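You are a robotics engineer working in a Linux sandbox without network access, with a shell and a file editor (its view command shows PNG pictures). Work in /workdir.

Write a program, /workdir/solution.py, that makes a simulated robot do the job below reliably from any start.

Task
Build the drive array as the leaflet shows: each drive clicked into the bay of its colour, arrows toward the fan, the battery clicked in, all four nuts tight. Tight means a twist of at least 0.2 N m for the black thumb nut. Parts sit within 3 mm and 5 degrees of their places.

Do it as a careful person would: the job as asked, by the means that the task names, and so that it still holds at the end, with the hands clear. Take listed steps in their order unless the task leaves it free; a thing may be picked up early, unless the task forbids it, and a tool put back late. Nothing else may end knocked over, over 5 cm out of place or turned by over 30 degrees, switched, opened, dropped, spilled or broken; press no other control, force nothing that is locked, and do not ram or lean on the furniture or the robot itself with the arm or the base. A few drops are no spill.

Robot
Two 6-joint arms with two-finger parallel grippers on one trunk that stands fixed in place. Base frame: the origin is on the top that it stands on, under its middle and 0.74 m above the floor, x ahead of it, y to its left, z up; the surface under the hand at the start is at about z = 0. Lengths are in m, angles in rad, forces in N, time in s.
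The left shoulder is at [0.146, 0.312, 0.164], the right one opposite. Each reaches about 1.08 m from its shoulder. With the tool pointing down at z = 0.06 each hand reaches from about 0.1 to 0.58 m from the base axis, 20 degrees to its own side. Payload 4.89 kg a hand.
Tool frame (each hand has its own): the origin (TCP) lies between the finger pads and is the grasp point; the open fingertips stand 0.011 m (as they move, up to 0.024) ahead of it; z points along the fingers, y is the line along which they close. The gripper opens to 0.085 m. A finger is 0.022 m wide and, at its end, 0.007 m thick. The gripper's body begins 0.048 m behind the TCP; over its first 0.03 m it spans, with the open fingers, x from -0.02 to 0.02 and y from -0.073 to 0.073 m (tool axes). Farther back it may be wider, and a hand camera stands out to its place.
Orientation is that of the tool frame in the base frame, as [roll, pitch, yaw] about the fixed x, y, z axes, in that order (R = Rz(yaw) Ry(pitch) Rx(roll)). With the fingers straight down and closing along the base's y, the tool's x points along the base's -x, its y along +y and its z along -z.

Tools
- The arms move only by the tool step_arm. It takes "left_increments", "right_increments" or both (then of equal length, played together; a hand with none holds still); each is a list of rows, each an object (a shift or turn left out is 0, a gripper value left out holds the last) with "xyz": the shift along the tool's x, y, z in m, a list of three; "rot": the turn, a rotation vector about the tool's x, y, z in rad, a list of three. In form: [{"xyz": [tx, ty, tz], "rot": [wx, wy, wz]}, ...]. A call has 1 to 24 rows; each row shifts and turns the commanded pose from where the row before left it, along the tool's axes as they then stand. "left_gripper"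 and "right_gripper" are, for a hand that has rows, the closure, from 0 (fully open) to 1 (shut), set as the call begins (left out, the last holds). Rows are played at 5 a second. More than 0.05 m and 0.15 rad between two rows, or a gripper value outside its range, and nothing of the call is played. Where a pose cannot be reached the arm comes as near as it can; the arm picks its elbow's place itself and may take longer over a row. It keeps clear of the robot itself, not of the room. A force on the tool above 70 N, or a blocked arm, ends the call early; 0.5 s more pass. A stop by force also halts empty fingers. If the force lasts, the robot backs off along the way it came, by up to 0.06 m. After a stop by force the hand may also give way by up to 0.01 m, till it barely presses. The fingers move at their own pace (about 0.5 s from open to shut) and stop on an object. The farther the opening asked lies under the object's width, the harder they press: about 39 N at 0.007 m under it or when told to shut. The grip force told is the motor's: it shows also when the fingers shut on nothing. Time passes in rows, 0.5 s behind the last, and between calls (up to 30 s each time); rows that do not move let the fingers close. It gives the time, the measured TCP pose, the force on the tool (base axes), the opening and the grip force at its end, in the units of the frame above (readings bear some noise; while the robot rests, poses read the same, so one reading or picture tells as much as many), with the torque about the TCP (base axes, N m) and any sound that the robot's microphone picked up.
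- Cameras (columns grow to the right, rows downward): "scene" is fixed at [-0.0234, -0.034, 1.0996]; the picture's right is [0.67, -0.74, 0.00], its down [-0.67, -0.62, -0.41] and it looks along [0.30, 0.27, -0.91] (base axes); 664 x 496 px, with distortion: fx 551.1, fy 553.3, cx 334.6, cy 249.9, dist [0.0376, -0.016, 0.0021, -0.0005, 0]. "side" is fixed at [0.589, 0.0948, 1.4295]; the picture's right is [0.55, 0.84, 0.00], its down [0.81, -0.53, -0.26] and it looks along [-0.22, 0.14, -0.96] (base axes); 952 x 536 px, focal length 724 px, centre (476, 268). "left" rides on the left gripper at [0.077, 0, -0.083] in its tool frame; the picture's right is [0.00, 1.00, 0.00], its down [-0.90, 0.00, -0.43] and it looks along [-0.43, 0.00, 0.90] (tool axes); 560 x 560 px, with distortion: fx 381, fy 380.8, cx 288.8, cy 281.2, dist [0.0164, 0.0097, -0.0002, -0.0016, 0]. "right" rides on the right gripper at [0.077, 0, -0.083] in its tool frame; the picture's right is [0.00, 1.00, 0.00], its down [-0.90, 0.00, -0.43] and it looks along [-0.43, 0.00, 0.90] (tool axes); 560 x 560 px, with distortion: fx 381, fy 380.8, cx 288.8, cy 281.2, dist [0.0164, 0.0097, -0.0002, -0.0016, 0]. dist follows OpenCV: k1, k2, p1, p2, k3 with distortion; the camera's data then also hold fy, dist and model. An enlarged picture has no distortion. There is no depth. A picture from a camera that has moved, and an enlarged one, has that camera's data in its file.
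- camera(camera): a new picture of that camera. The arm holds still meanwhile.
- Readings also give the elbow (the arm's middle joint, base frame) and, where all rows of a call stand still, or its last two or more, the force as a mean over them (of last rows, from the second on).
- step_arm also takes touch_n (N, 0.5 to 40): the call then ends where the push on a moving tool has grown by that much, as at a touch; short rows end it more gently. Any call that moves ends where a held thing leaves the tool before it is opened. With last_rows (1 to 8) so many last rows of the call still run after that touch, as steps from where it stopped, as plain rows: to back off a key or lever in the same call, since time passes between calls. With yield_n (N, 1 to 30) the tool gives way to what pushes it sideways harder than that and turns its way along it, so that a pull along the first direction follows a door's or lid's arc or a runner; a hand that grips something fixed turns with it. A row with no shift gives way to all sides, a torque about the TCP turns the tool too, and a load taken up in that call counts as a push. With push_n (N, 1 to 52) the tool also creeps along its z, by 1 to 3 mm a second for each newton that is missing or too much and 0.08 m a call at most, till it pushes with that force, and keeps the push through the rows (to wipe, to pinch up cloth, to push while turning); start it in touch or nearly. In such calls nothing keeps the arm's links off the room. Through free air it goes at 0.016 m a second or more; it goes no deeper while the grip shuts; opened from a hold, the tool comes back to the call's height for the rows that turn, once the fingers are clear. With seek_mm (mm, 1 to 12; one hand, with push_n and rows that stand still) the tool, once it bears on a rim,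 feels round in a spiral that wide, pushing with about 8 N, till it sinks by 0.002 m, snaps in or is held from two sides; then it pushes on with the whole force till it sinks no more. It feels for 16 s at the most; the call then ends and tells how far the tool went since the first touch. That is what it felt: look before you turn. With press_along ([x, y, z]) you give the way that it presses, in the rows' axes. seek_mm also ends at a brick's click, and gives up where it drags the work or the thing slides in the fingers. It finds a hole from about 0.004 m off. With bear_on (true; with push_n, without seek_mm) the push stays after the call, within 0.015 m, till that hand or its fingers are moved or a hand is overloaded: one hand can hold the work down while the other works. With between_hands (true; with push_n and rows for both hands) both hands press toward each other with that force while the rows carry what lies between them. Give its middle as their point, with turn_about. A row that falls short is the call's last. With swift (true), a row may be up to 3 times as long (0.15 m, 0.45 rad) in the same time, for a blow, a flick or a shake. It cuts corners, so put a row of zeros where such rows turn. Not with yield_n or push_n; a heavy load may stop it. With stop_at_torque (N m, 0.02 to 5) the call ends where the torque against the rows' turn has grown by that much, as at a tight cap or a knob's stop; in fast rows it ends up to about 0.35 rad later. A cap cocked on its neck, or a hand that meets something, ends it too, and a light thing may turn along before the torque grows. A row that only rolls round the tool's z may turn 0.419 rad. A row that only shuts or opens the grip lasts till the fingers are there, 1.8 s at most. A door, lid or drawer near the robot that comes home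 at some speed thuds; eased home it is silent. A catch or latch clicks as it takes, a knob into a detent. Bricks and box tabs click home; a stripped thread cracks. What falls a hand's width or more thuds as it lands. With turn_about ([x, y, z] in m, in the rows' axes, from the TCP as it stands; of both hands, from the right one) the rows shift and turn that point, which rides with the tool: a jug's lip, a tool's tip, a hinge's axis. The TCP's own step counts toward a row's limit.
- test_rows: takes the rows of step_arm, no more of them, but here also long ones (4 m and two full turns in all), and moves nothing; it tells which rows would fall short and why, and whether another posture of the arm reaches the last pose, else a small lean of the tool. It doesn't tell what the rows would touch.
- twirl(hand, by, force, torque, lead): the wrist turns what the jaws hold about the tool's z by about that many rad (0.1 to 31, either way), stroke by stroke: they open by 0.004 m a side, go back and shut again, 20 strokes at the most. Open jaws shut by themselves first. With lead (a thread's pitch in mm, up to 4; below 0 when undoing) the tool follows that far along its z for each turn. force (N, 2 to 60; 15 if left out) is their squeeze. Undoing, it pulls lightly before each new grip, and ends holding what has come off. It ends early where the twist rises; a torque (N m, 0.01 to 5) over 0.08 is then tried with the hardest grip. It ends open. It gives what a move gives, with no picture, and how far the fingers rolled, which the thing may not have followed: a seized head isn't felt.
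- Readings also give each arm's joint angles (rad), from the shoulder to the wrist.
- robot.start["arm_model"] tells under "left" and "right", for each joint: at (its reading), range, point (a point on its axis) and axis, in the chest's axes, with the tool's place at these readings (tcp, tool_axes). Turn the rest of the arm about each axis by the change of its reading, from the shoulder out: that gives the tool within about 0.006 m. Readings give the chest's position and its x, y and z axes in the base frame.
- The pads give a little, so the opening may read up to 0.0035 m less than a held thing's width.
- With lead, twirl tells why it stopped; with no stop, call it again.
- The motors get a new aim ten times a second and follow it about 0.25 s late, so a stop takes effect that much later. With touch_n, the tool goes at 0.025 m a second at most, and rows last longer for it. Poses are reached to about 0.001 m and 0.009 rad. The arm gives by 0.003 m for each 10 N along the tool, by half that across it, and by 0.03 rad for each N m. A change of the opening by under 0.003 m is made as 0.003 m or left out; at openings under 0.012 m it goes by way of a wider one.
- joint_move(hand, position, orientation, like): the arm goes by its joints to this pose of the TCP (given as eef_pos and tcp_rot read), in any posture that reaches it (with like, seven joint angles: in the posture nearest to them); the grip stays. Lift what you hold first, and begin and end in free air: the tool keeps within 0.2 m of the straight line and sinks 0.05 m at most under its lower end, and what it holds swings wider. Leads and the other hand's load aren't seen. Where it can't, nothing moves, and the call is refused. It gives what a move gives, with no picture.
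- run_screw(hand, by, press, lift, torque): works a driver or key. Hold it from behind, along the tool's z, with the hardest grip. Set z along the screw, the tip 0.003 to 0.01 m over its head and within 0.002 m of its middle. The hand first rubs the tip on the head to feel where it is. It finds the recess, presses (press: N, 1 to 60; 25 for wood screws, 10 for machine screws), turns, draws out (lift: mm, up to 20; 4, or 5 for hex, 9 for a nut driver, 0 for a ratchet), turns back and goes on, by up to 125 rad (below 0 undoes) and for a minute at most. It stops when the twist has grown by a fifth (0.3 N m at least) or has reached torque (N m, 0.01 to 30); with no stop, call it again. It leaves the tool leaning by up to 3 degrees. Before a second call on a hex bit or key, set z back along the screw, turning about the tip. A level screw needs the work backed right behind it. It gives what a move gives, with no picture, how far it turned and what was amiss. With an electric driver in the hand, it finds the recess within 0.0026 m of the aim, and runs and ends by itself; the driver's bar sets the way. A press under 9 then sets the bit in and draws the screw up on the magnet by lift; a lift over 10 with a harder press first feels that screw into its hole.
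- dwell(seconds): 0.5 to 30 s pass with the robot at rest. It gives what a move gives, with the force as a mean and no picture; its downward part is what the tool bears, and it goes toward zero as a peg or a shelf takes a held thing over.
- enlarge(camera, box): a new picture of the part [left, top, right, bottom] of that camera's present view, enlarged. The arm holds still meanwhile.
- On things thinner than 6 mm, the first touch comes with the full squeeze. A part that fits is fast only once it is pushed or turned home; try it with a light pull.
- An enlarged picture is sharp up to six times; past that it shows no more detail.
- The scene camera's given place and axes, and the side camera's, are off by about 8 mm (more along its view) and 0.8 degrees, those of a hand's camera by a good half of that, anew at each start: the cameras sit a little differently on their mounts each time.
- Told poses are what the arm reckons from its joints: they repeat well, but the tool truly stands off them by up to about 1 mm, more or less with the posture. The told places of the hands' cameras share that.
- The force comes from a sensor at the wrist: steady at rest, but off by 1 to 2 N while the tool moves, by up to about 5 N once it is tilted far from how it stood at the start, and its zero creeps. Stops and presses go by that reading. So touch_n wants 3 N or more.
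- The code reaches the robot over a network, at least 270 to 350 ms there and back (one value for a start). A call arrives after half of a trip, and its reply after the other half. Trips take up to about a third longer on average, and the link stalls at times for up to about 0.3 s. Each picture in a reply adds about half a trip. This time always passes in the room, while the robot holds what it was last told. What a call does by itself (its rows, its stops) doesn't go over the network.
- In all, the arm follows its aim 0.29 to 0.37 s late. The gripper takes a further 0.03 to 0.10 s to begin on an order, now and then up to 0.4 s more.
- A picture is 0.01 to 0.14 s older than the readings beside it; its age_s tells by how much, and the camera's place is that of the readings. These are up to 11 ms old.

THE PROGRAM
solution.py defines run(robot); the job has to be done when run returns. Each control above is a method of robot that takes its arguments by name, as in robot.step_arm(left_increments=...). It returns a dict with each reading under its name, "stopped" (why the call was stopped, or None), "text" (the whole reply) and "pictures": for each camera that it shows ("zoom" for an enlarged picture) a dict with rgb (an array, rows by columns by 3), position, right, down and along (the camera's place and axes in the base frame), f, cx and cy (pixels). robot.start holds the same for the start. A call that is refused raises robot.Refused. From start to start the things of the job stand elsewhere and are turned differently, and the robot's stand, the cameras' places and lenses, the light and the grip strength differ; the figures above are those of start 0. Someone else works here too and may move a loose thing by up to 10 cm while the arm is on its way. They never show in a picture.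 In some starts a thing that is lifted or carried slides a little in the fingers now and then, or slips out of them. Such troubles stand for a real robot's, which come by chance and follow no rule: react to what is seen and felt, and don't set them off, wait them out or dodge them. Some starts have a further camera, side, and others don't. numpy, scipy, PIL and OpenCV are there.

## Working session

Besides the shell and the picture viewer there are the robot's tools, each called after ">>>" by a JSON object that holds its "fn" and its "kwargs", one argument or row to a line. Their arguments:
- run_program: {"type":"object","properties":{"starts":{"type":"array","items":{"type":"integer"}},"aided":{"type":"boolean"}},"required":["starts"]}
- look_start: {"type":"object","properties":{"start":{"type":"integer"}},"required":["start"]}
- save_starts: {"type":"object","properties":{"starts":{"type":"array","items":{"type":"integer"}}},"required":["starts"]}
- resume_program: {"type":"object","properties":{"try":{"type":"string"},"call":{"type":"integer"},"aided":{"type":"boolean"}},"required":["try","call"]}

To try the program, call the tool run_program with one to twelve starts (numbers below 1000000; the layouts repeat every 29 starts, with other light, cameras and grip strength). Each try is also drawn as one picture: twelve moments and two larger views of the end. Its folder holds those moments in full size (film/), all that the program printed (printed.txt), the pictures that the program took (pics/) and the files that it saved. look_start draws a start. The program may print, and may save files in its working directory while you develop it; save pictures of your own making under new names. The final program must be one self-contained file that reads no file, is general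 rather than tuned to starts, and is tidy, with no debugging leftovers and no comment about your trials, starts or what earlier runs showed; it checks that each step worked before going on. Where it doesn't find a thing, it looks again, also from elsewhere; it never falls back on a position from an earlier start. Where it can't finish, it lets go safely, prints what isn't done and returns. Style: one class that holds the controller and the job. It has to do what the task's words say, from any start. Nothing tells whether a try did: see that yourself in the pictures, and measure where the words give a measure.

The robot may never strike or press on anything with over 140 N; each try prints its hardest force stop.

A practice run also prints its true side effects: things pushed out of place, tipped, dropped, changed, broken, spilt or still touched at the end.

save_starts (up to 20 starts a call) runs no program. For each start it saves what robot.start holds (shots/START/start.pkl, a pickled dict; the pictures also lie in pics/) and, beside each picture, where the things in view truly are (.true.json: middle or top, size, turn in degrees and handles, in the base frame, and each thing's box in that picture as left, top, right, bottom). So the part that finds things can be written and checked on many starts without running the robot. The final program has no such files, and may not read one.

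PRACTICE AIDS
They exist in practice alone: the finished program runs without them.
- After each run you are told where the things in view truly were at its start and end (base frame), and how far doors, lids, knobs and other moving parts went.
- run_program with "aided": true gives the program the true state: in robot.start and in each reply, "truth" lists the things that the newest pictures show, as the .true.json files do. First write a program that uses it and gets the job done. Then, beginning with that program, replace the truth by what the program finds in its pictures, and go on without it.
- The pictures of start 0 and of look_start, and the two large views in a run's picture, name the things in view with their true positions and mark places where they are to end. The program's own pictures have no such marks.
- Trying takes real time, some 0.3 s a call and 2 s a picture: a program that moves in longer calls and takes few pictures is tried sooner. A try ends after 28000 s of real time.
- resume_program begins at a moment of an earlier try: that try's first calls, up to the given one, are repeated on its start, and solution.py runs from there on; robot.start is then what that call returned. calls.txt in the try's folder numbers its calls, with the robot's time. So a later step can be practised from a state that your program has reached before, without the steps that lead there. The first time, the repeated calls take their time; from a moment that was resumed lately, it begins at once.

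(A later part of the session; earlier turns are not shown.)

>>> {"fn": "run_program", "kwargs": {
  "starts": [82,83,84,85,86,87,91,95,97,102,104,107],
  "aided": true
}}

```text
start 82: the program ran to its end; ended at 1102 s after 592 calls; force stops 0; side effects: none; picture: runs/016_start82/film.png
truly, at the start (base frame, m): black fan cassette middle [0.375, -0.105, 0.058], turned -90.0 degrees; white dust filter middle [0.375, -0.165, 0.062], turned -90.0 degrees; silver top plate middle [0.378, 0.09, 0.029], turned -90.0 degrees; silver sleeve middle [0.195, -0.1, 0.052], turned -90.0 degrees; silver sleeve middle [0.195, -0.155, 0.052], turned -90.0 degrees; silver sleeve middle [0.26, -0.1, 0.052], turned -90.0 degrees; silver sleeve middle [0.26, -0.155, 0.052], turned -90.0 degrees; red drive middle [0.24, 0.35, 0.061], turned -90.0 degrees; yellow drive middle [0.24, 0.27, 0.061], turned -90.0 degrees; green drive middle [0.24, 0.39, 0.061], turned -90.0 degrees; blue drive middle [0.24, 0.31, 0.061], turned -90.0 degrees; orange battery middle [0.398, 0.313, 0.045], turned -164.0 degrees; black thumb nut middle [0.063, -0.059, 0.008], turned -74.0 degrees; black thumb nut middle [0.165, -0.249, 0.017], turned -117.0 degrees; black thumb nut middle [0.301, -0.15, 0.017], turned 47.0 degrees; black thumb nut middle [0.425, -0.263, 0.008], turned 67.0 degrees
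truly, at the end (base frame, m): black fan cassette middle [0.094, -0.15, 0.049], turned 90.0 degrees; white dust filter middle [0.228, -0.009, 0.072], turned -90.0 degrees; silver top plate middle [0.378, 0.09, 0.029], turned -90.0 degrees; silver sleeve middle [0.195, -0.1, 0.052], turned -90.0 degrees; silver sleeve middle [0.195, -0.155, 0.052], turned -90.0 degrees; silver sleeve middle [0.26, -0.1, 0.052], turned -90.0 degrees; silver sleeve middle [0.26, -0.155, 0.052], turned -90.0 degrees; red drive middle [0.219, 0.187, 0.101], turned -89.0 degrees; yellow drive middle [0.228, 0.131, 0.071], turned -90.0 degrees; green drive middle [0.228, 0.098, 0.071], turned -90.0 degrees; blue drive middle [0.228, 0.065, 0.071], turned -90.0 degrees; orange battery middle [0.228, 0.2, 0.055], turned 90.0 degrees; black thumb nut middle [0.063, -0.059, 0.008], turned -74.0 degrees; black thumb nut middle [0.165, -0.249, 0.017], turned -117.0 degrees; black thumb nut middle [0.301, -0.15, 0.017], turned 47.0 degrees; black thumb nut middle [0.425, -0.263, 0.008], turned 67.0 degrees
red: TEST DROP
STEP FAILED ('red',) no loose part is to be found for: red
fan: TEST DROP
fan: it slipped out of the fingers
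CAP

start 83: the program ran to its end; ended at 1016 s after 560 calls; force stops 0; side effects: none; picture: runs/016_start83/film.png
truly, at the start (base frame, m): black fan cassette middle [0.425, -0.105, 0.058], turned -90.0 degrees; white dust filter middle [0.425, -0.165, 0.062], turned -90.0 degrees; silver top plate middle [0.428, 0.09, 0.029], turned -90.0 degrees; silver sleeve middle [0.245, -0.1, 0.052], turned -90.0 degrees; silver sleeve middle [0.245, -0.155, 0.052], turned -90.0 degrees; silver sleeve middle [0.31, -0.1, 0.052], turned -90.0 degrees; silver sleeve middle [0.31, -0.155, 0.052], turned -90.0 degrees; red drive middle [0.29, 0.35, 0.061], turned -90.0 degrees; yellow drive middle [0.29, 0.27, 0.061], turned -90.0 degrees; green drive middle [0.29, 0.39, 0.061], turned -90.0 degrees; blue drive middle [0.29, 0.31, 0.061], turned -90.0 degrees; orange battery middle [0.462, 0.321, 0.045], turned 136.0 degrees; black thumb nut middle [0.314, -0.228, 0.017], turned -159.0 degrees; black thumb nut middle [0.124, -0.194, 0.008], turned 91.0 degrees; black thumb nut middle [0.375, -0.236, 0.017], turned 25.0 degrees; black thumb nut middle [0.353, -0.115, 0.017], turned -36.0 degrees
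truly, at the end (base frame, m): black fan cassette middle [0.28, 0.029, 0.068], turned -88.0 degrees; white dust filter middle [0.281, -0.006, 0.072], turned 92.0 degrees; silver top plate middle [0.428, 0.09, 0.029], turned -90.0 degrees; silver sleeve middle [0.245, -0.1, 0.052], turned -90.0 degrees; silver sleeve middle [0.245, -0.155, 0.052], turned -90.0 degrees; silver sleeve middle [0.31, -0.1, 0.052], turned -90.0 degrees; silver sleeve middle [0.31, -0.155, 0.052], turned -90.0 degrees; red drive middle [0.275, 0.167, 0.071], turned -88.0 degrees; yellow drive middle [0.276, 0.134, 0.071], turned -88.0 degrees; green drive middle [0.277, 0.101, 0.071], turned -89.0 degrees; blue drive middle [0.297, 0.249, 0.067], turned -79.0 degrees; orange battery middle [0.274, 0.203, 0.055], turned 92.0 degrees; black thumb nut middle [0.314, -0.228, 0.017], turned -159.0 degrees; black thumb nut middle [0.124, -0.194, 0.008], turned 91.0 degrees; black thumb nut middle [0.375, -0.236, 0.017], turned 25.0 degrees; black thumb nut middle [0.353, -0.115, 0.017], turned -36.0 degrees
blue: TEST DROP
blue: the fingers met something on their way down
blue: no grip on it is in reach
blue: no grip on it is in reach
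blue: no grip on it is in reach
blue: no grip on it is in reach
blue: no grip on it is in reach
blue: no grip on it is in reach
blue: no grip on it is in reach
blue: no grip on it is in reach
blue: no grip on it is in reach
blue: no grip on it is in reach
blue: no grip on it is in reach
blue: no grip on it is in reach
blue: no grip on it is in reach
blue: no grip on it is in reach
blue: no grip on it is in reach
STEP FAILED ('battery', 'yellow', 'blue', 'green') too many attempts have failed
filter: TEST DROP
filter: no grip on it is in reach
filter: no grip on it is in reach
DONE
CAP

start 84: the program ran to its end; ended at 560 s after 319 calls; force stops 0; side effects: none; picture: runs/016_start84/film.png
truly, at the start (base frame, m): black fan cassette middle [0.472, -0.087, 0.058], turned -170.0 degrees; white dust filter middle [0.425, -0.015, 0.062], turned -90.0 degrees; silver top plate middle [0.428, 0.24, 0.029], turned -90.0 degrees; silver sleeve middle [0.245, 0.05, 0.052], turned -90.0 degrees; silver sleeve middle [0.245, -0.005, 0.052], turned -90.0 degrees; silver sleeve middle [0.31, 0.05, 0.052], turned -90.0 degrees; silver sleeve middle [0.31, -0.005, 0.052], turned -90.0 degrees; red drive middle [0.29, 0.5, 0.061], turned -90.0 degrees; yellow drive middle [0.29, 0.42, 0.061], turned -90.0 degrees; green drive middle [0.29, 0.54, 0.061], turned -90.0 degrees; blue drive middle [0.29, 0.46, 0.061], turned -90.0 degrees; orange battery middle [0.387, 0.493, 0.045], turned 157.0 degrees; black thumb nut middle [0.066, 0.106, 0.008], turned -24.0 degrees; black thumb nut middle [0.132, 0.043, 0.008], turned 148.0 degrees; black thumb nut middle [0.364, -0.091, 0.017], turned -139.0 degrees; black thumb nut middle [0.21, -0.099, 0.017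], turned 75.0 degrees
truly, at the end (base frame, m): black fan cassette middle [0.278, 0.176, 0.068], turned -90.0 degrees; white dust filter middle [0.277, 0.141, 0.072], turned -90.0 degrees; silver top plate middle [0.428, 0.24, 0.029], turned -90.0 degrees; silver sleeve middle [0.245, 0.05, 0.052], turned -90.0 degrees; silver sleeve middle [0.245, -0.005, 0.052], turned -90.0 degrees; silver sleeve middle [0.31, 0.05, 0.052], turned -90.0 degrees; silver sleeve middle [0.31, -0.005, 0.052], turned -90.0 degrees; red drive middle [0.278, 0.314, 0.071], turned -90.0 degrees; yellow drive middle [0.278, 0.281, 0.071], turned -90.0 degrees; green drive middle [0.278, 0.248, 0.071], turned -91.0 degrees; blue drive middle [0.278, 0.215, 0.071], turned -90.0 degrees; orange battery middle [0.278, 0.35, 0.055], turned -90.0 degrees; black thumb nut middle [0.066, 0.106, 0.008], turned -24.0 degrees; black thumb nut middle [0.132, 0.043, 0.008], turned 148.0 degrees; black thumb nut middle [0.364, -0.091, 0.017], turned -139.0 degrees; black thumb nut middle [0.21, -0.099, 0.017], turned 75.0 degrees
blue: TEST DROP
filter: TEST DROP
DONE
CAP

start 85: the program ran to its end; ended at 773 s after 453 calls; force stops 0; side effects: none; picture: runs/016_start85/film.png
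truly, at the start (base frame, m): black fan cassette middle [0.375, -0.105, 0.058], turned -90.0 degrees; white dust filter middle [0.375, -0.165, 0.062], turned -90.0 degrees; silver top plate middle [0.378, 0.09, 0.029], turned -90.0 degrees; silver sleeve middle [0.195, -0.1, 0.052], turned -90.0 degrees; silver sleeve middle [0.195, -0.155, 0.052], turned -90.0 degrees; silver sleeve middle [0.26, -0.1, 0.052], turned -90.0 degrees; silver sleeve middle [0.26, -0.155, 0.052], turned -90.0 degrees; red drive middle [0.24, 0.35, 0.061], turned -90.0 degrees; yellow drive middle [0.24, 0.27, 0.061], turned -90.0 degrees; green drive middle [0.24, 0.39, 0.061], turned -90.0 degrees; blue drive middle [0.24, 0.31, 0.061], turned -90.0 degrees; orange battery middle [0.328, 0.313, 0.045], turned -43.0 degrees; black thumb nut middle [0.013, -0.258, 0.008], turned -18.0 degrees; black thumb nut middle [0.02, -0.119, 0.008], turned 57.0 degrees; black thumb nut middle [0.081, -0.076, 0.008], turned -14.0 degrees; black thumb nut middle [0.292, -0.261, 0.01], turned -51.0 degrees
truly, at the end (base frame, m): black fan cassette middle [0.229, 0.026, 0.068], turned -90.0 degrees; white dust filter middle [0.228, -0.009, 0.072], turned -90.0 degrees; silver top plate middle [0.378, 0.09, 0.029], turned -90.0 degrees; silver sleeve middle [0.195, -0.1, 0.052], turned -90.0 degrees; silver sleeve middle [0.195, -0.155, 0.052], turned -90.0 degrees; silver sleeve middle [0.26, -0.1, 0.052], turned -90.0 degrees; silver sleeve middle [0.26, -0.155, 0.052], turned -90.0 degrees; red drive middle [0.228, 0.164, 0.071], turned -90.0 degrees; yellow drive middle [0.228, 0.131, 0.071], turned -90.0 degrees; green drive middle [0.228, 0.098, 0.071], turned -90.0 degrees; blue drive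 middle [0.1, 0.01, 0.011], turned 0.0 degrees; orange battery middle [0.228, 0.2, 0.055], turned -90.0 degrees; black thumb nut middle [0.013, -0.258, 0.008], turned -18.0 degrees; black thumb nut middle [0.02, -0.119, 0.008], turned 57.0 degrees; black thumb nut middle [0.081, -0.076, 0.008], turned -14.0 degrees; black thumb nut middle [0.292, -0.261, 0.01], turned -51.0 degrees
blue: TEST DROP
blue: no grip on it is in reach
blue: no grip on it is in reach
blue: no grip on it is in reach
blue: no grip on it is in reach
blue: no grip on it is in reach
blue: no grip on it is in reach
blue: no grip on it is in reach
blue: no grip on it is in reach
blue: no grip on it is in reach
blue: no grip on it is in reach
blue: no grip on it is in reach
blue: no grip on it is in reach
blue: no grip on it is in reach
blue: no grip on it is in reach
blue: no grip on it is in reach
blue: no grip on it is in reach
STEP FAILED ('battery', 'yellow', 'blue', 'green') too many attempts have failed
filter: TEST DROP
DONE
CAP

start 86: the program ran to its end; ended at 730 s after 412 calls; force stops 0; side effects: none; picture: runs/016_start86/film.png
truly, at the start (base frame, m): black fan cassette middle [0.375, -0.105, 0.058], turned -90.0 degrees; white dust filter middle [0.375, -0.165, 0.062], turned -90.0 degrees; silver top plate middle [0.378, 0.09, 0.029], turned -90.0 degrees; silver sleeve middle [0.195, -0.1, 0.052], turned -90.0 degrees; silver sleeve middle [0.195, -0.155, 0.052], turned -90.0 degrees; silver sleeve middle [0.26, -0.1, 0.052], turned -90.0 degrees; silver sleeve middle [0.26, -0.155, 0.052], turned -90.0 degrees; red drive middle [0.24, 0.35, 0.061], turned -90.0 degrees; yellow drive middle [0.24, 0.27, 0.061], turned -90.0 degrees; green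 drive middle [0.24, 0.39, 0.061], turned -90.0 degrees; blue drive middle [0.24, 0.31, 0.061], turned -90.0 degrees; orange battery middle [0.368, 0.388, 0.045], turned -99.0 degrees; black thumb nut middle [0.212, -0.26, 0.01], turned -78.0 degrees; black thumb nut middle [0.116, -0.143, 0.008], turned 26.0 degrees; black thumb nut middle [0.274, -0.235, 0.017], turned 59.0 degrees; black thumb nut middle [0.375, -0.215, 0.017], turned -90.0 degrees
truly, at the end (base frame, m): black fan cassette middle [0.228, 0.036, 0.086], turned -90.0 degrees; white dust filter middle [0.228, -0.009, 0.072], turned -90.0 degrees; silver top plate middle [0.378, 0.09, 0.029], turned -90.0 degrees; silver sleeve middle [0.195, -0.1, 0.052], turned -90.0 degrees; silver sleeve middle [0.195, -0.155, 0.052], turned -90.0 degrees; silver sleeve middle [0.26, -0.1, 0.052], turned -90.0 degrees; silver sleeve middle [0.26, -0.155, 0.052], turned -90.0 degrees; red drive middle [0.228, 0.164, 0.071], turned -90.0 degrees; yellow drive middle [0.228, 0.131, 0.071], turned -90.0 degrees; green drive middle [0.228, 0.098, 0.071], turned -90.0 degrees; blue drive middle [0.228, 0.065, 0.071], turned -90.0 degrees; orange battery middle [0.228, 0.2, 0.055], turned -90.0 degrees; black thumb nut middle [0.212, -0.26, 0.01], turned -79.0 degrees; black thumb nut middle [0.116, -0.143, 0.008], turned 26.0 degrees; black thumb nut middle [0.274, -0.235, 0.017], turned 59.0 degrees; black thumb nut middle [0.375, -0.215, 0.017], turned -90.0 degrees
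blue: TEST DROP
fan: TEST DROP
fan: no grip on it is in reach
fan: no grip on it is in reach
fan: no grip on it is in reach
fan: no grip on it is in reach
fan: no grip on it is in reach
fan: no grip on it is in reach
fan: no grip on it is in reach
fan: no grip on it is in reach
fan: no grip on it is in reach
fan: no grip on it is in reach
fan: no grip on it is in reach
fan: no grip on it is in reach
STEP FAILED ('fan', 'filter') too many attempts have failed
DONE
CAP

start 87: the program ran to its end; ended at 1102 s after 606 calls; force stops 0; side effects: none; picture: runs/016_start87/film.png
truly, at the start (base frame, m): black fan cassette middle [0.425, 0.045, 0.058], turned -90.0 degrees; white dust filter middle [0.425, -0.015, 0.062], turned -90.0 degrees; silver top plate middle [0.428, 0.24, 0.029], turned -90.0 degrees; silver sleeve middle [0.245, 0.05, 0.052], turned -90.0 degrees; silver sleeve middle [0.245, -0.005, 0.052], turned -90.0 degrees; silver sleeve middle [0.31, 0.05, 0.052], turned -90.0 degrees; silver sleeve middle [0.31, -0.005, 0.052], turned -90.0 degrees; red drive middle [0.29, 0.5, 0.061], turned -90.0 degrees; yellow drive middle [0.29, 0.42, 0.061], turned -90.0 degrees; green drive middle [0.29, 0.54, 0.061], turned -90.0 degrees; blue drive middle [0.29, 0.46, 0.061], turned -90.0 degrees; orange battery middle [0.388, 0.476, 0.045], turned -105.0 degrees; black thumb nut middle [0.074, 0.229, 0.008], turned 36.0 degrees; black thumb nut middle [0.359, -0.11, 0.01], turned -76.0 degrees; black thumb nut middle [0.137, -0.002, 0.008], turned 38.0 degrees; black thumb nut middle [0.458, -0.124, 0.015], turned -165.0 degrees
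truly, at the end (base frame, m): black fan cassette middle [0.425, 0.045, 0.058], turned -90.0 degrees; white dust filter middle [0.425, -0.015, 0.062], turned -90.0 degrees; silver top plate middle [0.428, 0.24, 0.029], turned -90.0 degrees; silver sleeve middle [0.245, 0.05, 0.052], turned -90.0 degrees; silver sleeve middle [0.245, -0.005, 0.052], turned -90.0 degrees; silver sleeve middle [0.31, 0.05, 0.052], turned -90.0 degrees; silver sleeve middle [0.31, -0.005, 0.052], turned -90.0 degrees; red drive middle [0.29, 0.5, 0.061], turned -90.0 degrees; yellow drive middle [0.433, 0.482, 0.016], turned 3.0 degrees; green drive middle [0.278, 0.248, 0.071], turned -90.0 degrees; blue drive middle [0.278, 0.215, 0.071], turned -90.0 degrees; orange battery middle [0.278, 0.35, 0.055], turned -90.0 degrees; black thumb nut middle [0.074, 0.229, 0.008], turned 36.0 degrees; black thumb nut middle [0.359, -0.11, 0.01], turned -76.0 degrees; black thumb nut middle [0.137, -0.002, 0.008], turned 38.0 degrees; black thumb nut middle [0.458, -0.124, 0.015], turned -165.0 degrees
yellow: TEST DROP
yellow: it is not where it was
CAP

start 91: the program ran to its end; ended at 857 s after 436 calls; force stops 0; side effects: none; picture: runs/016_start91/film.png
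truly, at the start (base frame, m): black fan cassette middle [0.392, -0.303, 0.031], turned 163.0 degrees; white dust filter middle [0.375, -0.165, 0.062], turned -90.0 degrees; silver top plate middle [0.378, 0.09, 0.029], turned -90.0 degrees; silver sleeve middle [0.195, -0.1, 0.052], turned -90.0 degrees; silver sleeve middle [0.195, -0.155, 0.052], turned -90.0 degrees; silver sleeve middle [0.26, -0.1, 0.052], turned -90.0 degrees; silver sleeve middle [0.26, -0.155, 0.052], turned -90.0 degrees; red drive middle [0.24, 0.35, 0.061], turned -90.0 degrees; yellow drive middle [0.24, 0.27, 0.061], turned -90.0 degrees; green drive middle [0.24, 0.39, 0.061], turned -90.0 degrees; blue drive middle [0.24, 0.31, 0.061], turned -90.0 degrees; orange battery middle [0.334, 0.269, 0.045], turned -39.0 degrees; black thumb nut middle [0.019, -0.165, 0.008], turned 151.0 degrees; black thumb nut middle [0.296, -0.206, 0.017], turned -80.0 degrees; black thumb nut middle [0.107, -0.166, 0.008], turned -79.0 degrees; black thumb nut middle [0.113, -0.04, 0.008], turned 58.0 degrees
truly, at the end (base frame, m): black fan cassette middle [0.479, 0.222, 0.047], turned 3.0 degrees; white dust filter middle [0.229, -0.009, 0.072], turned -90.0 degrees; silver top plate middle [0.378, 0.09, 0.029], turned -90.0 degrees; silver sleeve middle [0.195, -0.1, 0.052], turned -90.0 degrees; silver sleeve middle [0.195, -0.155, 0.052], turned -90.0 degrees; silver sleeve middle [0.26, -0.1, 0.052], turned -90.0 degrees; silver sleeve middle [0.26, -0.155, 0.052], turned -90.0 degrees; red drive middle [0.228, 0.164, 0.071], turned -90.0 degrees; yellow drive middle [0.228, 0.131, 0.071], turned -90.0 degrees; green drive middle [0.228, 0.098, 0.071], turned -90.0 degrees; blue drive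 middle [0.228, 0.065, 0.071], turned -90.0 degrees; orange battery middle [0.229, 0.2, 0.055], turned -90.0 degrees; black thumb nut middle [0.019, -0.165, 0.008], turned 151.0 degrees; black thumb nut middle [0.296, -0.206, 0.017], turned -80.0 degrees; black thumb nut middle [0.107, -0.166, 0.008], turned -79.0 degrees; black thumb nut middle [0.113, -0.04, 0.008], turned 58.0 degrees
blue: TEST DROP
fan: TEST DROP
STEP FAILED ('fan', 'filter') no loose part is to be found for: fan
DONE
CAP

start 95: the program ran to its end; ended at 1080 s after 553 calls; force stops 0; side effects: none; picture: runs/016_start95/film.png
truly, at the start (base frame, m): black fan cassette middle [0.375, -0.105, 0.058], turned -90.0 degrees; white dust filter middle [0.375, -0.165, 0.062], turned -90.0 degrees; silver top plate middle [0.378, 0.09, 0.029], turned -90.0 degrees; silver sleeve middle [0.195, -0.1, 0.052], turned -90.0 degrees; silver sleeve middle [0.195, -0.155, 0.052], turned -90.0 degrees; silver sleeve middle [0.26, -0.1, 0.052], turned -90.0 degrees; silver sleeve middle [0.26, -0.155, 0.052], turned -90.0 degrees; red drive middle [0.24, 0.35, 0.061], turned -90.0 degrees; yellow drive middle [0.24, 0.27, 0.061], turned -90.0 degrees; green drive middle [0.24, 0.39, 0.061], turned -90.0 degrees; blue drive middle [0.24, 0.31, 0.061], turned -90.0 degrees; orange battery middle [0.349, 0.355, 0.045], turned 47.0 degrees; black thumb nut middle [0.118, -0.068, 0.008], turned 6.0 degrees; black thumb nut middle [0.28, -0.264, 0.008], turned -140.0 degrees; black thumb nut middle [0.049, -0.196, 0.008], turned -47.0 degrees; black thumb nut middle [0.36, -0.232, 0.017], turned -48.0 degrees
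truly, at the end (base frame, m): black fan cassette middle [0.532, -0.046, 0.024], turned 76.0 degrees; white dust filter middle [0.229, -0.009, 0.072], turned -90.0 degrees; silver top plate middle [0.378, 0.09, 0.029], turned -90.0 degrees; silver sleeve middle [0.195, -0.1, 0.052], turned -90.0 degrees; silver sleeve middle [0.195, -0.155, 0.052], turned -90.0 degrees; silver sleeve middle [0.26, -0.1, 0.052], turned -90.0 degrees; silver sleeve middle [0.26, -0.155, 0.052], turned -90.0 degrees; red drive middle [0.228, 0.164, 0.071], turned -90.0 degrees; yellow drive middle [0.228, 0.131, 0.071], turned -90.0 degrees; green drive middle [0.228, 0.098, 0.071], turned -90.0 degrees; blue drive middle [0.228, 0.065, 0.071], turned -90.0 degrees; orange battery middle [0.228, 0.2, 0.055], turned 90.0 degrees; black thumb nut middle [0.118, -0.068, 0.008], turned 6.0 degrees; black thumb nut middle [0.28, -0.264, 0.008], turned -140.0 degrees; black thumb nut middle [0.049, -0.196, 0.008], turned -47.0 degrees; black thumb nut middle [0.36, -0.232, 0.017], turned -48.0 degrees
blue: TEST DROP
green: it does not go in
blue: it slipped out of the fingers
fan: TEST DROP
STEP FAILED ('fan', 'filter') no loose part is to be found for: fan
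DONE
CAP

start 97: the program ran to its end; ended at 765 s after 425 calls; force stops 0; side effects: none; picture: runs/016_start97/film.png
truly, at the start (base frame, m): black fan cassette middle [0.425, 0.045, 0.058], turned -90.0 degrees; white dust filter middle [0.425, -0.015, 0.062], turned -90.0 degrees; silver top plate middle [0.428, 0.24, 0.029], turned -90.0 degrees; silver sleeve middle [0.245, 0.05, 0.052], turned -90.0 degrees; silver sleeve middle [0.245, -0.005, 0.052], turned -90.0 degrees; silver sleeve middle [0.31, 0.05, 0.052], turned -90.0 degrees; silver sleeve middle [0.31, -0.005, 0.052], turned -90.0 degrees; red drive middle [0.29, 0.5, 0.061], turned -90.0 degrees; yellow drive middle [0.29, 0.42, 0.061], turned -90.0 degrees; green drive middle [0.29, 0.54, 0.061], turned -90.0 degrees; blue drive middle [0.29, 0.46, 0.061], turned -90.0 degrees; orange battery middle [0.493, 0.484, 0.045], turned 173.0 degrees; black thumb nut middle [0.294, -0.112, 0.01], turned 36.0 degrees; black thumb nut middle [0.097, -0.029, 0.008], turned 120.0 degrees; black thumb nut middle [0.227, -0.115, 0.008], turned -120.0 degrees; black thumb nut middle [0.097, 0.105, 0.008], turned 122.0 degrees
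truly, at the end (base frame, m): black fan cassette middle [0.277, 0.186, 0.091], turned -91.0 degrees; white dust filter middle [0.277, 0.141, 0.072], turned -90.0 degrees; silver top plate middle [0.428, 0.24, 0.029], turned -90.0 degrees; silver sleeve middle [0.245, 0.05, 0.052], turned -90.0 degrees; silver sleeve middle [0.245, -0.005, 0.052], turned -90.0 degrees; silver sleeve middle [0.31, 0.05, 0.052], turned -90.0 degrees; silver sleeve middle [0.31, -0.005, 0.052], turned -90.0 degrees; red drive middle [0.278, 0.314, 0.071], turned -90.0 degrees; yellow drive middle [0.278, 0.281, 0.071], turned -90.0 degrees; green drive middle [0.278, 0.248, 0.071], turned -90.0 degrees; blue drive middle [0.278, 0.215, 0.071], turned -90.0 degrees; orange battery middle [0.278, 0.35, 0.055], turned -90.0 degrees; black thumb nut middle [0.294, -0.112, 0.01], turned 36.0 degrees; black thumb nut middle [0.097, -0.029, 0.008], turned 120.0 degrees; black thumb nut middle [0.227, -0.115, 0.008], turned -120.0 degrees; black thumb nut middle [0.097, 0.105, 0.008], turned 122.0 degrees
yellow: TEST DROP
fan: TEST DROP
fan: no grip on it is in reach
fan: no grip on it is in reach
fan: no grip on it is in reach
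fan: no grip on it is in reach
fan: no grip on it is in reach
fan: no grip on it is in reach
fan: no grip on it is in reach
fan: no grip on it is in reach
fan: no grip on it is in reach
fan: no grip on it is in reach
fan: no grip on it is in reach
fan: no grip on it is in reach
STEP FAILED ('fan', 'filter') too many attempts have failed
DONE
CAP

start 102: the program ran to its end; ended at 713 s after 376 calls; force stops 0; side effects: none; picture: runs/016_start102/film.png
truly, at the start (base frame, m): black fan cassette middle [0.375, -0.055, 0.058], turned -90.0 degrees; white dust filter middle [0.375, -0.115, 0.062], turned -90.0 degrees; silver top plate middle [0.378, 0.14, 0.029], turned -90.0 degrees; silver sleeve middle [0.195, -0.05, 0.052], turned -90.0 degrees; silver sleeve middle [0.195, -0.105, 0.052], turned -90.0 degrees; silver sleeve middle [0.26, -0.05, 0.052], turned -90.0 degrees; silver sleeve middle [0.26, -0.105, 0.052], turned -90.0 degrees; red drive middle [0.24, 0.4, 0.061], turned -90.0 degrees; yellow drive middle [0.24, 0.32, 0.061], turned -90.0 degrees; green drive middle [0.24, 0.44, 0.061], turned -90.0 degrees; blue drive middle [0.24, 0.36, 0.061], turned -90.0 degrees; orange battery middle [0.36, 0.332, 0.045], turned -93.0 degrees; black thumb nut middle [0.327, -0.175, 0.017], turned -167.0 degrees; black thumb nut middle [0.394, -0.182, 0.017], turned -34.0 degrees; black thumb nut middle [0.104, -0.094, 0.008], turned -98.0 degrees; black thumb nut middle [0.13, -0.092, 0.015], turned -73.0 degrees
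truly, at the end (base frame, m): black fan cassette middle [0.228, 0.076, 0.068], turned -90.0 degrees; white dust filter middle [0.228, 0.04, 0.072], turned -90.0 degrees; silver top plate middle [0.378, 0.14, 0.029], turned -90.0 degrees; silver sleeve middle [0.195, -0.05, 0.052], turned -90.0 degrees; silver sleeve middle [0.195, -0.105, 0.052], turned -90.0 degrees; silver sleeve middle [0.26, -0.051, 0.052], turned -87.0 degrees; silver sleeve middle [0.26, -0.105, 0.052], turned -90.0 degrees; red drive middle [0.228, 0.214, 0.071], turned -90.0 degrees; yellow drive middle [0.228, 0.181, 0.071], turned -90.0 degrees; green drive middle [0.228, 0.148, 0.071], turned -90.0 degrees; blue drive middle [0.228, 0.115, 0.071], turned -90.0 degrees; orange battery middle [0.228, 0.25, 0.055], turned -90.0 degrees; black thumb nut middle [0.327, -0.175, 0.017], turned -167.0 degrees; black thumb nut middle [0.394, -0.182, 0.017], turned -34.0 degrees; black thumb nut middle [0.104, -0.094, 0.008], turned -98.0 degrees; black thumb nut middle [0.13, -0.092, 0.015], turned -73.0 degrees
battery: TEST DROP
filter: TEST DROP
filter: no grip on it is in reach
filter: no grip on it is in reach
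DONE
CAP

start 104: the program ran to its end; ended at 865 s after 468 calls; force stops 0; side effects: none; picture: runs/016_start104/film.png
truly, at the start (base frame, m): black fan cassette middle [0.425, -0.055, 0.058], turned -90.0 degrees; white dust filter middle [0.425, -0.115, 0.062], turned -90.0 degrees; silver top plate middle [0.428, 0.14, 0.029], turned -90.0 degrees; silver sleeve middle [0.245, -0.05, 0.052], turned -90.0 degrees; silver sleeve middle [0.245, -0.105, 0.052], turned -90.0 degrees; silver sleeve middle [0.31, -0.05, 0.052], turned -90.0 degrees; silver sleeve middle [0.31, -0.105, 0.052], turned -90.0 degrees; red drive middle [0.29, 0.4, 0.061], turned -90.0 degrees; yellow drive middle [0.29, 0.32, 0.061], turned -90.0 degrees; green drive middle [0.29, 0.44, 0.061], turned -90.0 degrees; blue drive middle [0.29, 0.36, 0.061], turned -90.0 degrees; orange battery middle [0.411, 0.429, 0.045], turned 131.0 degrees; black thumb nut middle [0.212, -0.143, 0.017], turned -70.0 degrees; black thumb nut middle [0.159, -0.099, 0.008], turned 7.0 degrees; black thumb nut middle [0.392, -0.219, 0.01], turned -82.0 degrees; black thumb nut middle [0.269, -0.157, 0.017], turned -95.0 degrees
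truly, at the end (base frame, m): black fan cassette middle [0.247, 0.089, 0.1], turned -90.0 degrees; white dust filter middle [0.278, 0.041, 0.072], turned -90.0 degrees; silver top plate middle [0.428, 0.14, 0.029], turned -90.0 degrees; silver sleeve middle [0.245, -0.05, 0.052], turned -90.0 degrees; silver sleeve middle [0.245, -0.105, 0.052], turned -90.0 degrees; silver sleeve middle [0.31, -0.05, 0.052], turned -90.0 degrees; silver sleeve middle [0.31, -0.105, 0.052], turned -90.0 degrees; red drive middle [0.277, 0.215, 0.071], turned -90.0 degrees; yellow drive middle [0.277, 0.182, 0.071], turned -90.0 degrees; green drive middle [0.278, 0.149, 0.071], turned -90.0 degrees; blue drive middle [0.278, 0.116, 0.071], turned -90.0 degrees; orange battery middle [0.278, 0.251, 0.056], turned 90.0 degrees; black thumb nut middle [0.212, -0.143, 0.017], turned -70.0 degrees; black thumb nut middle [0.159, -0.099, 0.008], turned 7.0 degrees; black thumb nut middle [0.392, -0.219, 0.01], turned -82.0 degrees; black thumb nut middle [0.269, -0.157, 0.017], turned -95.0 degrees
battery: TEST DROP
battery: it does not sit in its place
battery: it does not sit in its place
battery: it does not sit in its place
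fan: TEST DROP
STEP FAILED ('fan', 'filter') no loose part is to be found for: fan
DONE
CAP

start 107: the program ran to its end; ended at 734 s after 404 calls; force stops 0; side effects: none; picture: runs/016_start107/film.png
truly, at the start (base frame, m): black fan cassette middle [0.425, 0.045, 0.058], turned -90.0 degrees; white dust filter middle [0.425, -0.015, 0.062], turned -90.0 degrees; silver top plate middle [0.428, 0.24, 0.029], turned -90.0 degrees; silver sleeve middle [0.245, 0.05, 0.052], turned -90.0 degrees; silver sleeve middle [0.245, -0.005, 0.052], turned -90.0 degrees; silver sleeve middle [0.31, 0.05, 0.052], turned -90.0 degrees; silver sleeve middle [0.31, -0.005, 0.052], turned -90.0 degrees; red drive middle [0.29, 0.5, 0.061], turned -90.0 degrees; yellow drive middle [0.29, 0.42, 0.061], turned -90.0 degrees; green drive middle [0.29, 0.54, 0.061], turned -90.0 degrees; blue drive middle [0.29, 0.46, 0.061], turned -90.0 degrees; orange battery middle [0.377, 0.496, 0.045], turned -159.0 degrees; black thumb nut middle [0.04, 0.088, 0.008], turned -125.0 degrees; black thumb nut middle [0.224, -0.068, 0.017], turned 38.0 degrees; black thumb nut middle [0.311, -0.118, 0.008], turned -109.0 degrees; black thumb nut middle [0.234, -0.152, 0.012], turned 83.0 degrees
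truly, at the end (base frame, m): black fan cassette middle [0.278, 0.176, 0.068], turned -90.0 degrees; white dust filter middle [0.278, 0.142, 0.072], turned -90.0 degrees; silver top plate middle [0.428, 0.24, 0.029], turned -90.0 degrees; silver sleeve middle [0.245, 0.05, 0.052], turned -90.0 degrees; silver sleeve middle [0.245, -0.005, 0.052], turned -90.0 degrees; silver sleeve middle [0.31, 0.05, 0.052], turned -90.0 degrees; silver sleeve middle [0.31, -0.005, 0.052], turned -90.0 degrees; red drive middle [0.278, 0.314, 0.071], turned -90.0 degrees; yellow drive middle [0.278, 0.281, 0.071], turned -90.0 degrees; green drive middle [0.278, 0.248, 0.071], turned -90.0 degrees; blue drive middle [0.278, 0.215, 0.071], turned -90.0 degrees; orange battery middle [0.278, 0.35, 0.055], turned -90.0 degrees; black thumb nut middle [0.04, 0.088, 0.008], turned -125.0 degrees; black thumb nut middle [0.224, -0.068, 0.017], turned 38.0 degrees; black thumb nut middle [0.311, -0.118, 0.008], turned -109.0 degrees; black thumb nut middle [0.234, -0.152, 0.012], turned 83.0 degrees
battery: it slipped out of the fingers
red: TEST DROP
filter: TEST DROP
DONE
CAP
```

```bash
cd /workdir; cat tmp/fake_all.txt | grep -E "built|Stopped" | cut -c1-20 | tr '\n' ';'; echo; for s in 82 83 84 85 86 87 91 95 97 102 104 107; do echo "== $s"; grep -E "^DROP|slipped" runs/016_start$s/log.txt | cut -c1-200; done; cat ps.py lg.sh
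```

```text
1 The drive array is;0 The drive array is;2 The drive array is;3 The drive array is;4 The drive array is;5 The drive array is;6 The drive array is;7 The drive array is;8 The drive array is;9 The drive array is;10 The drive array i;11 The drive array i;12 The drive array i;13 The drive array i;14 The drive array i;16 The drive array i;17 The drive array i;18 The drive array i;19 The drive array i;20 The drive array i;21 The drive array i;22 The drive array i;24 The drive array i;25 The drive array i;26 The drive array i;27 The drive array i;28 The drive array i;
== 82
DROP red [225.2 162.7 276.7] y0.0 t0.2 [('red drive', [0.219, 0.187, 0.101], -88.0, 42)]
DROP fan [374.7 -104.9 111.9] y0.2 t0.3 [('black fan cassette', [0.375, -0.105, 0.058], -89.0, 0)]
PRINT fan: it slipped out of the fingers
== 83
DROP blue [302.0 272.5 213.9] y-0.1 t0.6 [('blue drive', [0.297, 0.247, 0.065], -79.0, 36)]
DROP filter [289.1 -6.3 248.2] y2.2 t0.5 [('white dust filter', [0.074, -0.035, 0.029], -32.0, 90)]
== 84
DROP blue [289.4 459.0 225.3] y0.1 t0.5 [('blue drive', [0.29, 0.461, 0.061], -90.0, 0)]
DROP filter [280.3 140.7 249.6] y-0.1 t0.8 [('white dust filter', [0.085, 0.135, 0.053], -84.0, 180)]
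== 85
DROP blue [236.0 103.1 221.4] y-0.1 t0.2 [('blue drive', [0.1, 0.01, 0.011], 0.0, 92)]
DROP filter [256.3 -21.3 296.0] y-0.1 t0.4 [('white dust filter', [0.256, -0.021, 0.098], -90.0, 0)]
== 86
DROP blue [238.6 310.0 136.2] y0.0 t0.3 [('blue drive', [0.239, 0.31, 0.061], -89.0, 0)]
DROP fan [225.8 25.3 213.7] y0.2 t0.3 [('black fan cassette', [0.228, 0.037, 0.086], -90.0, 14)]
== 87
DROP yellow [279.0 280.9 185.7] y0.2 t0.3 [('yellow drive', [0.161, 0.309, 0.011], 180.0, 91)]
== 91
DROP blue [240.5 309.8 196.3] y0.2 t0.6 [('blue drive', [0.24, 0.31, 0.061], -89.0, 0)]
DROP fan [481.3 197.4 233.6] y78.7 t11.5 [('black fan cassette', [0.479, 0.222, 0.047], 3.0, 32)]
== 95
DROP blue [236.7 103.9 223.2] y-0.1 t0.4 [('blue drive', [0.233, 0.05, 0.052], 30.0, 90)]
PRINT blue: it slipped out of the fingers
DROP fan [316.6 -52.7 229.4] y0.2 t0.8 [('black fan cassette', [0.532, -0.046, 0.024], 76.0, 82)]
== 97
DROP yellow [293.6 349.1 222.3] y0.2 t0.4 [('yellow drive', [0.469, 0.387, 0.019], 90.0, 90)]
DROP fan [284.0 178.5 184.9] y0.2 t1.4 [('black fan cassette', [0.277, 0.187, 0.091], -91.0, 15)]
== 102
DROP battery [356.8 318.3 108.0] y-26.4 t0.5 [('orange battery', [0.358, 0.318, 0.045], -117.0, 0)]
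DROP filter [291.7 0.0 224.5] y-0.2 t0.2 [('white dust filter', [0.294, -0.017, 0.065], -104.0, 31)]
== 104
DROP battery [277.6 250.0 199.9] y0.0 t0.2 [('orange battery', [0.28, 0.251, 0.069], 90.0, 4)]
DROP fan [277.1 69.8 212.7] y-0.9 t0.7 [('black fan cassette', [0.247, 0.089, 0.1], -90.0, 41)]
== 107
PRINT battery: it slipped out of the fingers
DROP red [280.2 313.9 277.5] y0.2 t0.2 [('red drive', [0.153, 0.286, 0.011], 0.0, 88)]
DROP filter [424.4 -15.5 117.6] y-0.0 t1.2 [('white dust filter', [0.425, -0.015, 0.062], -90.0, 0)]
# ps.py RUN n n n ... -> v/ps.png : the pictures taken at these call numbers
import sys,pickle,glob,cv2,numpy as np
run=sys.argv[1]; I=pickle.load(open(f'/workdir/runs/{run}/index.pkl','rb'))
F=[f for f in sorted(glob.glob(f'/workdir/runs/{run}/pics/*.png'),key=lambda f:int(f.split('/')[-1].split('_')[0])) if '/000_' not in f]
M={i['n']:f for i,f in zip(I,F)}; ims=[]; S=int(sys.argv[2][1:]) if sys.argv[2][0]=='s' else 420
for n in [a for a in sys.argv[2:] if a[0]!='s']:
    im=cv2.imread(M[int(n)]); im=(255*(im/255.)**0.7).astype(np.uint8); im=cv2.resize(im,(S,S),interpolation=cv2.INTER_AREA); cv2.putText(im,n,(4,18),0,.6,(0,255,255),2); ims.append(im)
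k=min(len(ims),max(1,1300//S)); ims+=[ims[0]*0]*(-len(ims)%k)
cv2.imwrite('/workdir/v/ps.png',np.vstack([np.hstack(ims[i:i+k]) for i in range(0,len(ims),k)])); print(len(I),len(F),cv2.imread(F[0]).shape)
# lg.sh RUN from to
sed -n "$2,$3p" /workdir/runs/$1/log.txt | sed -e 's/stops so far: [0-9]*, the hardest at [0-9]* N\( | \)\?//; s/ *$//' | grep -v " pic " | grep -vE "step . [0-9]+s.*g8[45]\.[0-9] c=0.0$" | sed -e 's/ step / /; s/stopped in row \([0-9]*\) ([a-z]* hand): /r\1 /; s/from first start/d/; s/; the commanded pose is now the measured one//; s/ lead=1.0 torque=0.3//; s/the twist at the wrist //' | cut -c1-${4:-200}
```

```bash
cd /workdir; for s in 82 83 85 86 87 91 95 97 104; do echo "== $s"; grep -nE "^DROP|^SIGHT|^INSPECT|^PRINT|pic (recover|look_again|inspect)|^WAY" runs/016_start$s/log.txt | awk '/DROP/{n=0} {n++} n<16' | grep -A15 DROP | cut -d: -f2- | sed 's/ \[[0-9]*, [0-9, ]*\]$//' | cut -c1-130 | grep -vE "TEST DROP|^--" | awk '/ pic /{printf "%s ",$1; next} {print}' ; done | cut -c1-150 | head -150
```

```text
== 82
DROP red [225.2 162.7 276.7] y0.0 t0.2 [('red drive', [0.219, 0.187, 0.101], -88.0, 42)]
203 206 209 SIGHT red 
SIGHT red 0.51 [213.1 163.5 65.0] y104.3 t90.6
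INSPECT False [213.1 163.5 65.0] y104.3 t90.6
SIGHT red 
SIGHT red 0.50 [213.0 164.2 68.0] y104.8 t90.6
INSPECT False [213.0 164.2 68.0] y104.8 t90.6
PRINT STEP FAILED ('red',) no loose part is to be found for: red
WAY right cost 0.19 gap 37 grip [-0.0 0.0 50.1] y0.0 t0.0 take [373.5 -105.0 108.1] y0.3 t0.8 put [226.6 25.5 118.1] y0.1 t0.0
DROP fan [374.7 -104.9 111.9] y0.2 t0.3 [('black fan cassette', [0.375, -0.105, 0.058], -89.0, 0)]
342 345 348 SIGHT fan 0.82 [373.2 -105.0 57.1] y0.2 t0.5
WAY right cost 0.07 gap 24 grip [-0.0 0.0 54.5] y0.0 t0.0 take [373.5 -165.1 116.8] y0.2 t0.4 put [226.6 -9.5 126.5] y0.1 t0.0
WAY None
WAY right cost 0.04 gap 37 grip [-0.0 0.0 56.1] y0.0 t0.0 take [372.8 -104.6 113.2] y0.2 t0.5 put [57.4 130.2 107.1] y45.0 t0.0
INSPECT True [55.4 128.3 47.6] y45.1 t0.2
WAY None
WAY right cost 0.03 gap 37 grip [-0.0 0.0 56.1] y0.0 t0.0 take [55.5 128.4 103.7] y45.1 t0.2 put [57.4 130.2 107.1] y45.0 t0.0
PRINT fan: it slipped out of the fingers
407 410 413 == 83
DROP blue [302.0 272.5 213.9] y-0.1 t0.6 [('blue drive', [0.297, 0.247, 0.065], -79.0, 36)]
152 155 158 SIGHT blue 0.69 [296.7 247.5 63.8] y7.2 t36.2
WAY left cost 0.36 gap 25 grip [1.9 0.0 53.4] y0.0 t8.0 take [291.0 390.0 114.2] y0.1 t8.1 put [279.5 98.7 124.4] y-0.0 t8.0
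INSPECT True [296.6 247.5 63.6] y-172.9 t143.7
WAY None
WAY None
WAY left cost 1.56 gap 25 grip [-49.8 0.0 -13.7] y180.0 t120.0 take [345.8 245.5 79.3] y49.2 t61.1 put [147.6 -55.6 89.8] y-90.0 t
PRINT blue: the fingers met something on their way down
203 206 209 INSPECT True [296.8 250.0 65.0] y7.7 t33.0
DROP filter [289.1 -6.3 248.2] y2.2 t0.5 [('white dust filter', [0.074, -0.035, 0.029], -32.0, 90)]
421 424 427 SIGHT filter 
SIGHT filter 0.59 [76.3 -35.9 28.2] y-31.9 t89.2
INSPECT True [77.5 -35.9 27.5] y-31.1 t89.9
WAY None
WAY None
WAY None
WAY None
PRINT filter: no grip on it is in reach
470 473 476 == 85
DROP blue [236.0 103.1 221.4] y-0.1 t0.2 [('blue drive', [0.1, 0.01, 0.011], 0.0, 92)]
156 159 162 SIGHT blue 0.68 [100.6 10.0 10.5] y-148.7 t91.1
WAY right cost 0.28 gap 25 grip [0.0 -0.0 53.5] y180.0 t0.0 take [239.7 390.4 114.6] y179.9 t0.9 put [227.5 97.9 124.5] y-179.9 t0
INSPECT True [100.7 10.7 10.5] y-148.3 t92.7
WAY None
WAY None
WAY None
WAY None
PRINT blue: no grip on it is in reach
208 211 214 DROP filter [256.3 -21.3 296.0] y-0.1 t0.4 [('white dust filter', [0.256, -0.021, 0.098], -90.0, 0)]
426 429 432 SIGHT filter 0.79 [255.8 -21.0 97.9] y-0.7 t0.0
WAY right cost 0.20 gap 24 grip [-0.0 0.0 54.5] y0.0 t0.0 take [255.8 -21.0 152.4] y-0.7 t0.0 put [228.4 -8.6 126.5] y-0.0 t0.0
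PRINT DONE
PRINT CAP
== 86
DROP blue [238.6 310.0 136.2] y0.0 t0.3 [('blue drive', [0.239, 0.31, 0.061], -89.0, 0)]
147 150 153 SIGHT blue 0.79 [238.2 309.7 61.1] y0.9 t0.1
WAY right cost 0.28 gap 25 grip [0.0 -0.0 53.5] y180.0 t0.0 take [238.3 389.5 114.2] y-180.0 t0.8 put [228.6 98.2 124.5] y-179.9 t
WAY right cost 0.22 gap 25 grip [-0.0 0.0 53.5] y0.0 t0.0 take [238.1 309.7 114.6] y0.9 t0.1 put [226.8 64.9 124.5] y0.1 t0.0
WAY right cost 0.24 gap 25 grip [0.0 -0.0 53.5] y180.0 t0.0 take [238.2 349.7 114.4] y-179.9 t0.3 put [226.8 163.9 124.5] y-180.0 
WAY right cost 0.18 gap 37 grip [-0.0 0.0 50.1] y0.0 t0.0 take [373.6 -104.4 108.2] y0.3 t0.4 put [226.2 25.9 118.1] y-0.1 t0.0
DROP fan [225.8 25.3 213.7] y0.2 t0.3 [('black fan cassette', [0.228, 0.037, 0.086], -90.0, 14)]
255 258 261 SIGHT fan 0.74 [226.4 36.4 85.6] y0.0 t13.7
WAY right cost 0.07 gap 24 grip [-0.0 0.0 54.5] y0.0 t0.0 take [373.6 -164.4 117.3] y0.1 t0.5 put [226.2 -9.1 126.5] y-0.1 t0.0
INSPECT True [226.3 36.2 85.8] y0.1 t13.1
WAY None
WAY None
WAY None
WAY None
PRINT fan: no grip on it is in reach
296 299 302 == 87
DROP yellow [279.0 280.9 185.7] y0.2 t0.3 [('yellow drive', [0.161, 0.309, 0.011], 180.0, 91)]
139 142 145 SIGHT yellow 0.65 [160.6 308.2 10.2] y-13.3 t90.9
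WAY left cost 0.30 gap 25 grip [1.9 0.0 53.4] y0.0 t8.0 take [292.8 459.4 115.3] y-0.2 t7.8 put [279.9 214.3 124.4] y0.0 t8.0
WAY left cost 0.85 gap 25 grip [6.7 0.0 51.7] y0.0 t30.0 take [297.8 539.1 114.0] y0.6 t29.9 put [284.6 247.3 122.7] y-0.0 t30.0
INSPECT True [160.3 308.1 10.4] y166.9 t91.0
WAY None
WAY left cost 1.59 gap 85 grip [-0.0 -15.2 55.2] y90.0 t45.0 take [146.4 254.4 24.6] y-97.4 t46.3 put [427.7 463.9 118.2] y90.0 t4
INSPECT True [427.4 432.1 14.0] y-0.7 t90.5
WAY None
WAY None
WAY left cost 0.35 gap 85 grip [-0.0 -14.5 0.0] y-90.0 t90.0 take [427.5 432.2 28.5] y-90.7 t0.8 put [427.7 479.1 32.0] y90.0 t0.0
INSPECT True [426.4 480.1 14.0] y0.1 t90.2
== 91
DROP blue [240.5 309.8 196.3] y0.2 t0.6 [('blue drive', [0.24, 0.31, 0.061], -89.0, 0)]
163 166 169 SIGHT blue 0.81 [240.0 310.7 60.8] y0.4 t0.2
WAY right cost 0.28 gap 25 grip [0.0 -0.0 53.5] y180.0 t0.0 take [240.0 390.1 114.8] y-179.7 t0.8 put [228.5 97.3 124.5] y179.9 t0
WAY right cost 0.22 gap 25 grip [-0.0 0.0 53.5] y0.0 t0.0 take [240.0 310.6 114.3] y0.4 t0.2 put [228.3 65.5 124.5] y0.0 t0.0
WAY right cost 0.25 gap 25 grip [0.0 -0.0 53.5] y180.0 t0.0 take [240.0 350.3 114.6] y179.9 t0.4 put [228.3 164.6 124.5] y-180.0 t
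INSPECT True [392.3 -302.9 30.2] y-16.7 t90.1
WAY None
WAY right cost 0.99 gap 85 grip [0.0 9.7 46.2] y-90.0 t45.0 take [381.3 -347.9 39.6] y-120.6 t46.8 put [369.3 328.9 106.2] y-0.0 t
DROP fan [481.3 197.4 233.6] y78.7 t11.5 [('black fan cassette', [0.479, 0.222, 0.047], 3.0, 32)]
276 279 282 SIGHT fan 0.56 [494.2 131.8 45.0] y-174.6 t91.4
WAY right cost 0.07 gap 24 grip [-0.0 0.0 54.5] y0.0 t0.0 take [375.2 -164.4 116.3] y-0.4 t0.5 put [227.8 -8.5 126.5] y-0.1 t0.0
INSPECT False [494.2 131.8 45.0] y-174.6 t91.4
SIGHT fan 0.56 [15.6 -286.3 88.3] y-125.3 t90.0
INSPECT False [15.6 -286.3 88.3] y-125.3 t90.0
SIGHT fan 0.49 [475.5 227.1 75.8] y-1.0 t96.2
INSPECT False [475.5 227.1 75.8] y-1.0 t96.2
SIGHT fan 0.47 [487.7 221.9 32.2] y-90.4 t117.6
INSPECT False [487.7 221.9 32.2] y-90.4 t117.6
PRINT STEP FAILED ('fan', 'filter') no loose part is to be found for: fan
PRINT DONE
== 95
DROP blue [236.7 103.9 223.2] y-0.1 t0.4 [('blue drive', [0.233, 0.05, 0.052], 30.0, 90)]
147 150 153 SIGHT blue 0.74 [233.1 49.5 51.2] y175.9 t89.2
WAY right cost 0.29 gap 25 grip [0.0 -0.0 53.5] y180.0 t0.0 take [239.5 389.5 115.0] y179.6 t0.9 put [228.0 98.2 124.5] y-179.9 t0
PRINT green: it does not go in
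INSPECT True [233.6 54.6 51.4] y-179.7 t90.1
WAY None
WAY None
WAY right cost 0.32 gap 85 grip [0.0 14.5 -0.0] y90.0 t90.0 take [233.6 54.6 65.9] y90.3 t0.2 put [377.3 330.4 32.0] y-90.0 t0.0
INSPECT True [378.8 330.5 15.0] y-0.0 t90.5
WAY None
WAY left cost 1.62 gap 85 grip [-0.0 -16.0 9.3] y-90.0 t60.0 take [378.7 339.9 31.0] y-90.1 t30.5 put [377.3 314.4 72.3] y-90.0 t6
INSPECT True [377.9 328.3 60.3] y179.8 t0.1
DROP fan [316.6 -52.7 229.4] y0.2 t0.8 [('black fan cassette', [0.532, -0.046, 0.024], 76.0, 82)]
404 407 410 SIGHT fan 
WAY left cost 0.06 gap 24 grip [-0.0 0.0 54.5] y0.0 t0.0 take [374.5 -165.5 116.3] y-0.1 t0.3 put [227.8 -8.7 126.5] y0.0 t0.0
SIGHT fan 0.56 [482.3 116.4 22.4] y0.4 t103.0
INSPECT False [482.3 116.4 22.4] y0.4 t103.0
SIGHT fan 0.56 [9.7 -287.2 88.7] y144.6 t22.4
INSPECT False [9.7 -287.2 88.7] y144.6 t22.4
SIGHT fan 0.51 [481.0 116.9 28.7] y-0.2 t95.1
INSPECT False [481.0 116.9 28.7] y-0.2 t95.1
PRINT STEP FAILED ('fan', 'filter') no loose part is to be found for: fan
PRINT DONE
PRINT CAP
== 97
DROP yellow [293.6 349.1 222.3] y0.2 t0.4 [('yellow drive', [0.469, 0.387, 0.019], 90.0, 90)]
126 129 132 SIGHT yellow 0.46 [454.6 372.6 20.0] y178.8 t94.8
WAY left cost 0.30 gap 25 grip [1.9 0.0 53.4] y0.0 t8.0 take [293.0 459.5 114.0] y0.0 t8.1 put [280.2 214.4 124.4] y0.1 t8.0
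WAY left cost 0.85 gap 25 grip [6.7 0.0 51.7] y0.0 t30.0 take [298.0 539.7 112.2] y-0.2 t30.0 put [285.3 247.8 122.7] y0.1 t30.0
INSPECT True [469.7 387.3 17.6] y88.6 t89.8
WAY None
WAY left cost 1.50 gap 85 grip [0.0 16.0 9.3] y-90.0 t60.0 take [478.9 388.4 33.6] y-4.1 t30.1 put [148.9 23.2 63.3] y90.0 t60.0
INSPECT True [152.4 37.3 51.6] y1.6 t0.1
WAY left cost 0.20 gap 25 grip [-0.0 0.0 53.5] y0.0 t0.0 take [152.4 37.3 105.1] y1.6 t0.1 put [278.9 280.9 124.5] y0.1 t0.0
WAY left cost 0.58 gap 25 grip [5.1 0.0 52.5] y0.0 t22.0 take [296.1 499.5 113.2] y-0.1 t21.9 put [283.6 313.6 123.5] y0.1 t22.0
WAY left cost 0.16 gap 37 grip [-0.0 0.0 50.1] y0.0 t0.0 take [425.5 44.6 107.7] y0.0 t0.7 put [278.9 175.9 118.1] y0.1 t0.0
DROP fan [284.0 178.5 184.9] y0.2 t1.4 [('black fan cassette', [0.277, 0.187, 0.091], -91.0, 15)]
267 270 273 SIGHT fan 0.62 [277.5 185.8 89.9] y1.7 t15.8
WAY left cost 0.10 gap 24 grip [-0.0 0.0 54.5] y0.0 t0.0 take [425.3 -15.5 115.8] y-0.1 t0.2 put [279.0 140.9 126.5] y0.1 t0.0
INSPECT True [277.7 185.9 89.5] y1.1 t15.2
WAY None
WAY None
WAY None
WAY None
PRINT fan: no grip on it is in reach
309 312 315 == 104
```

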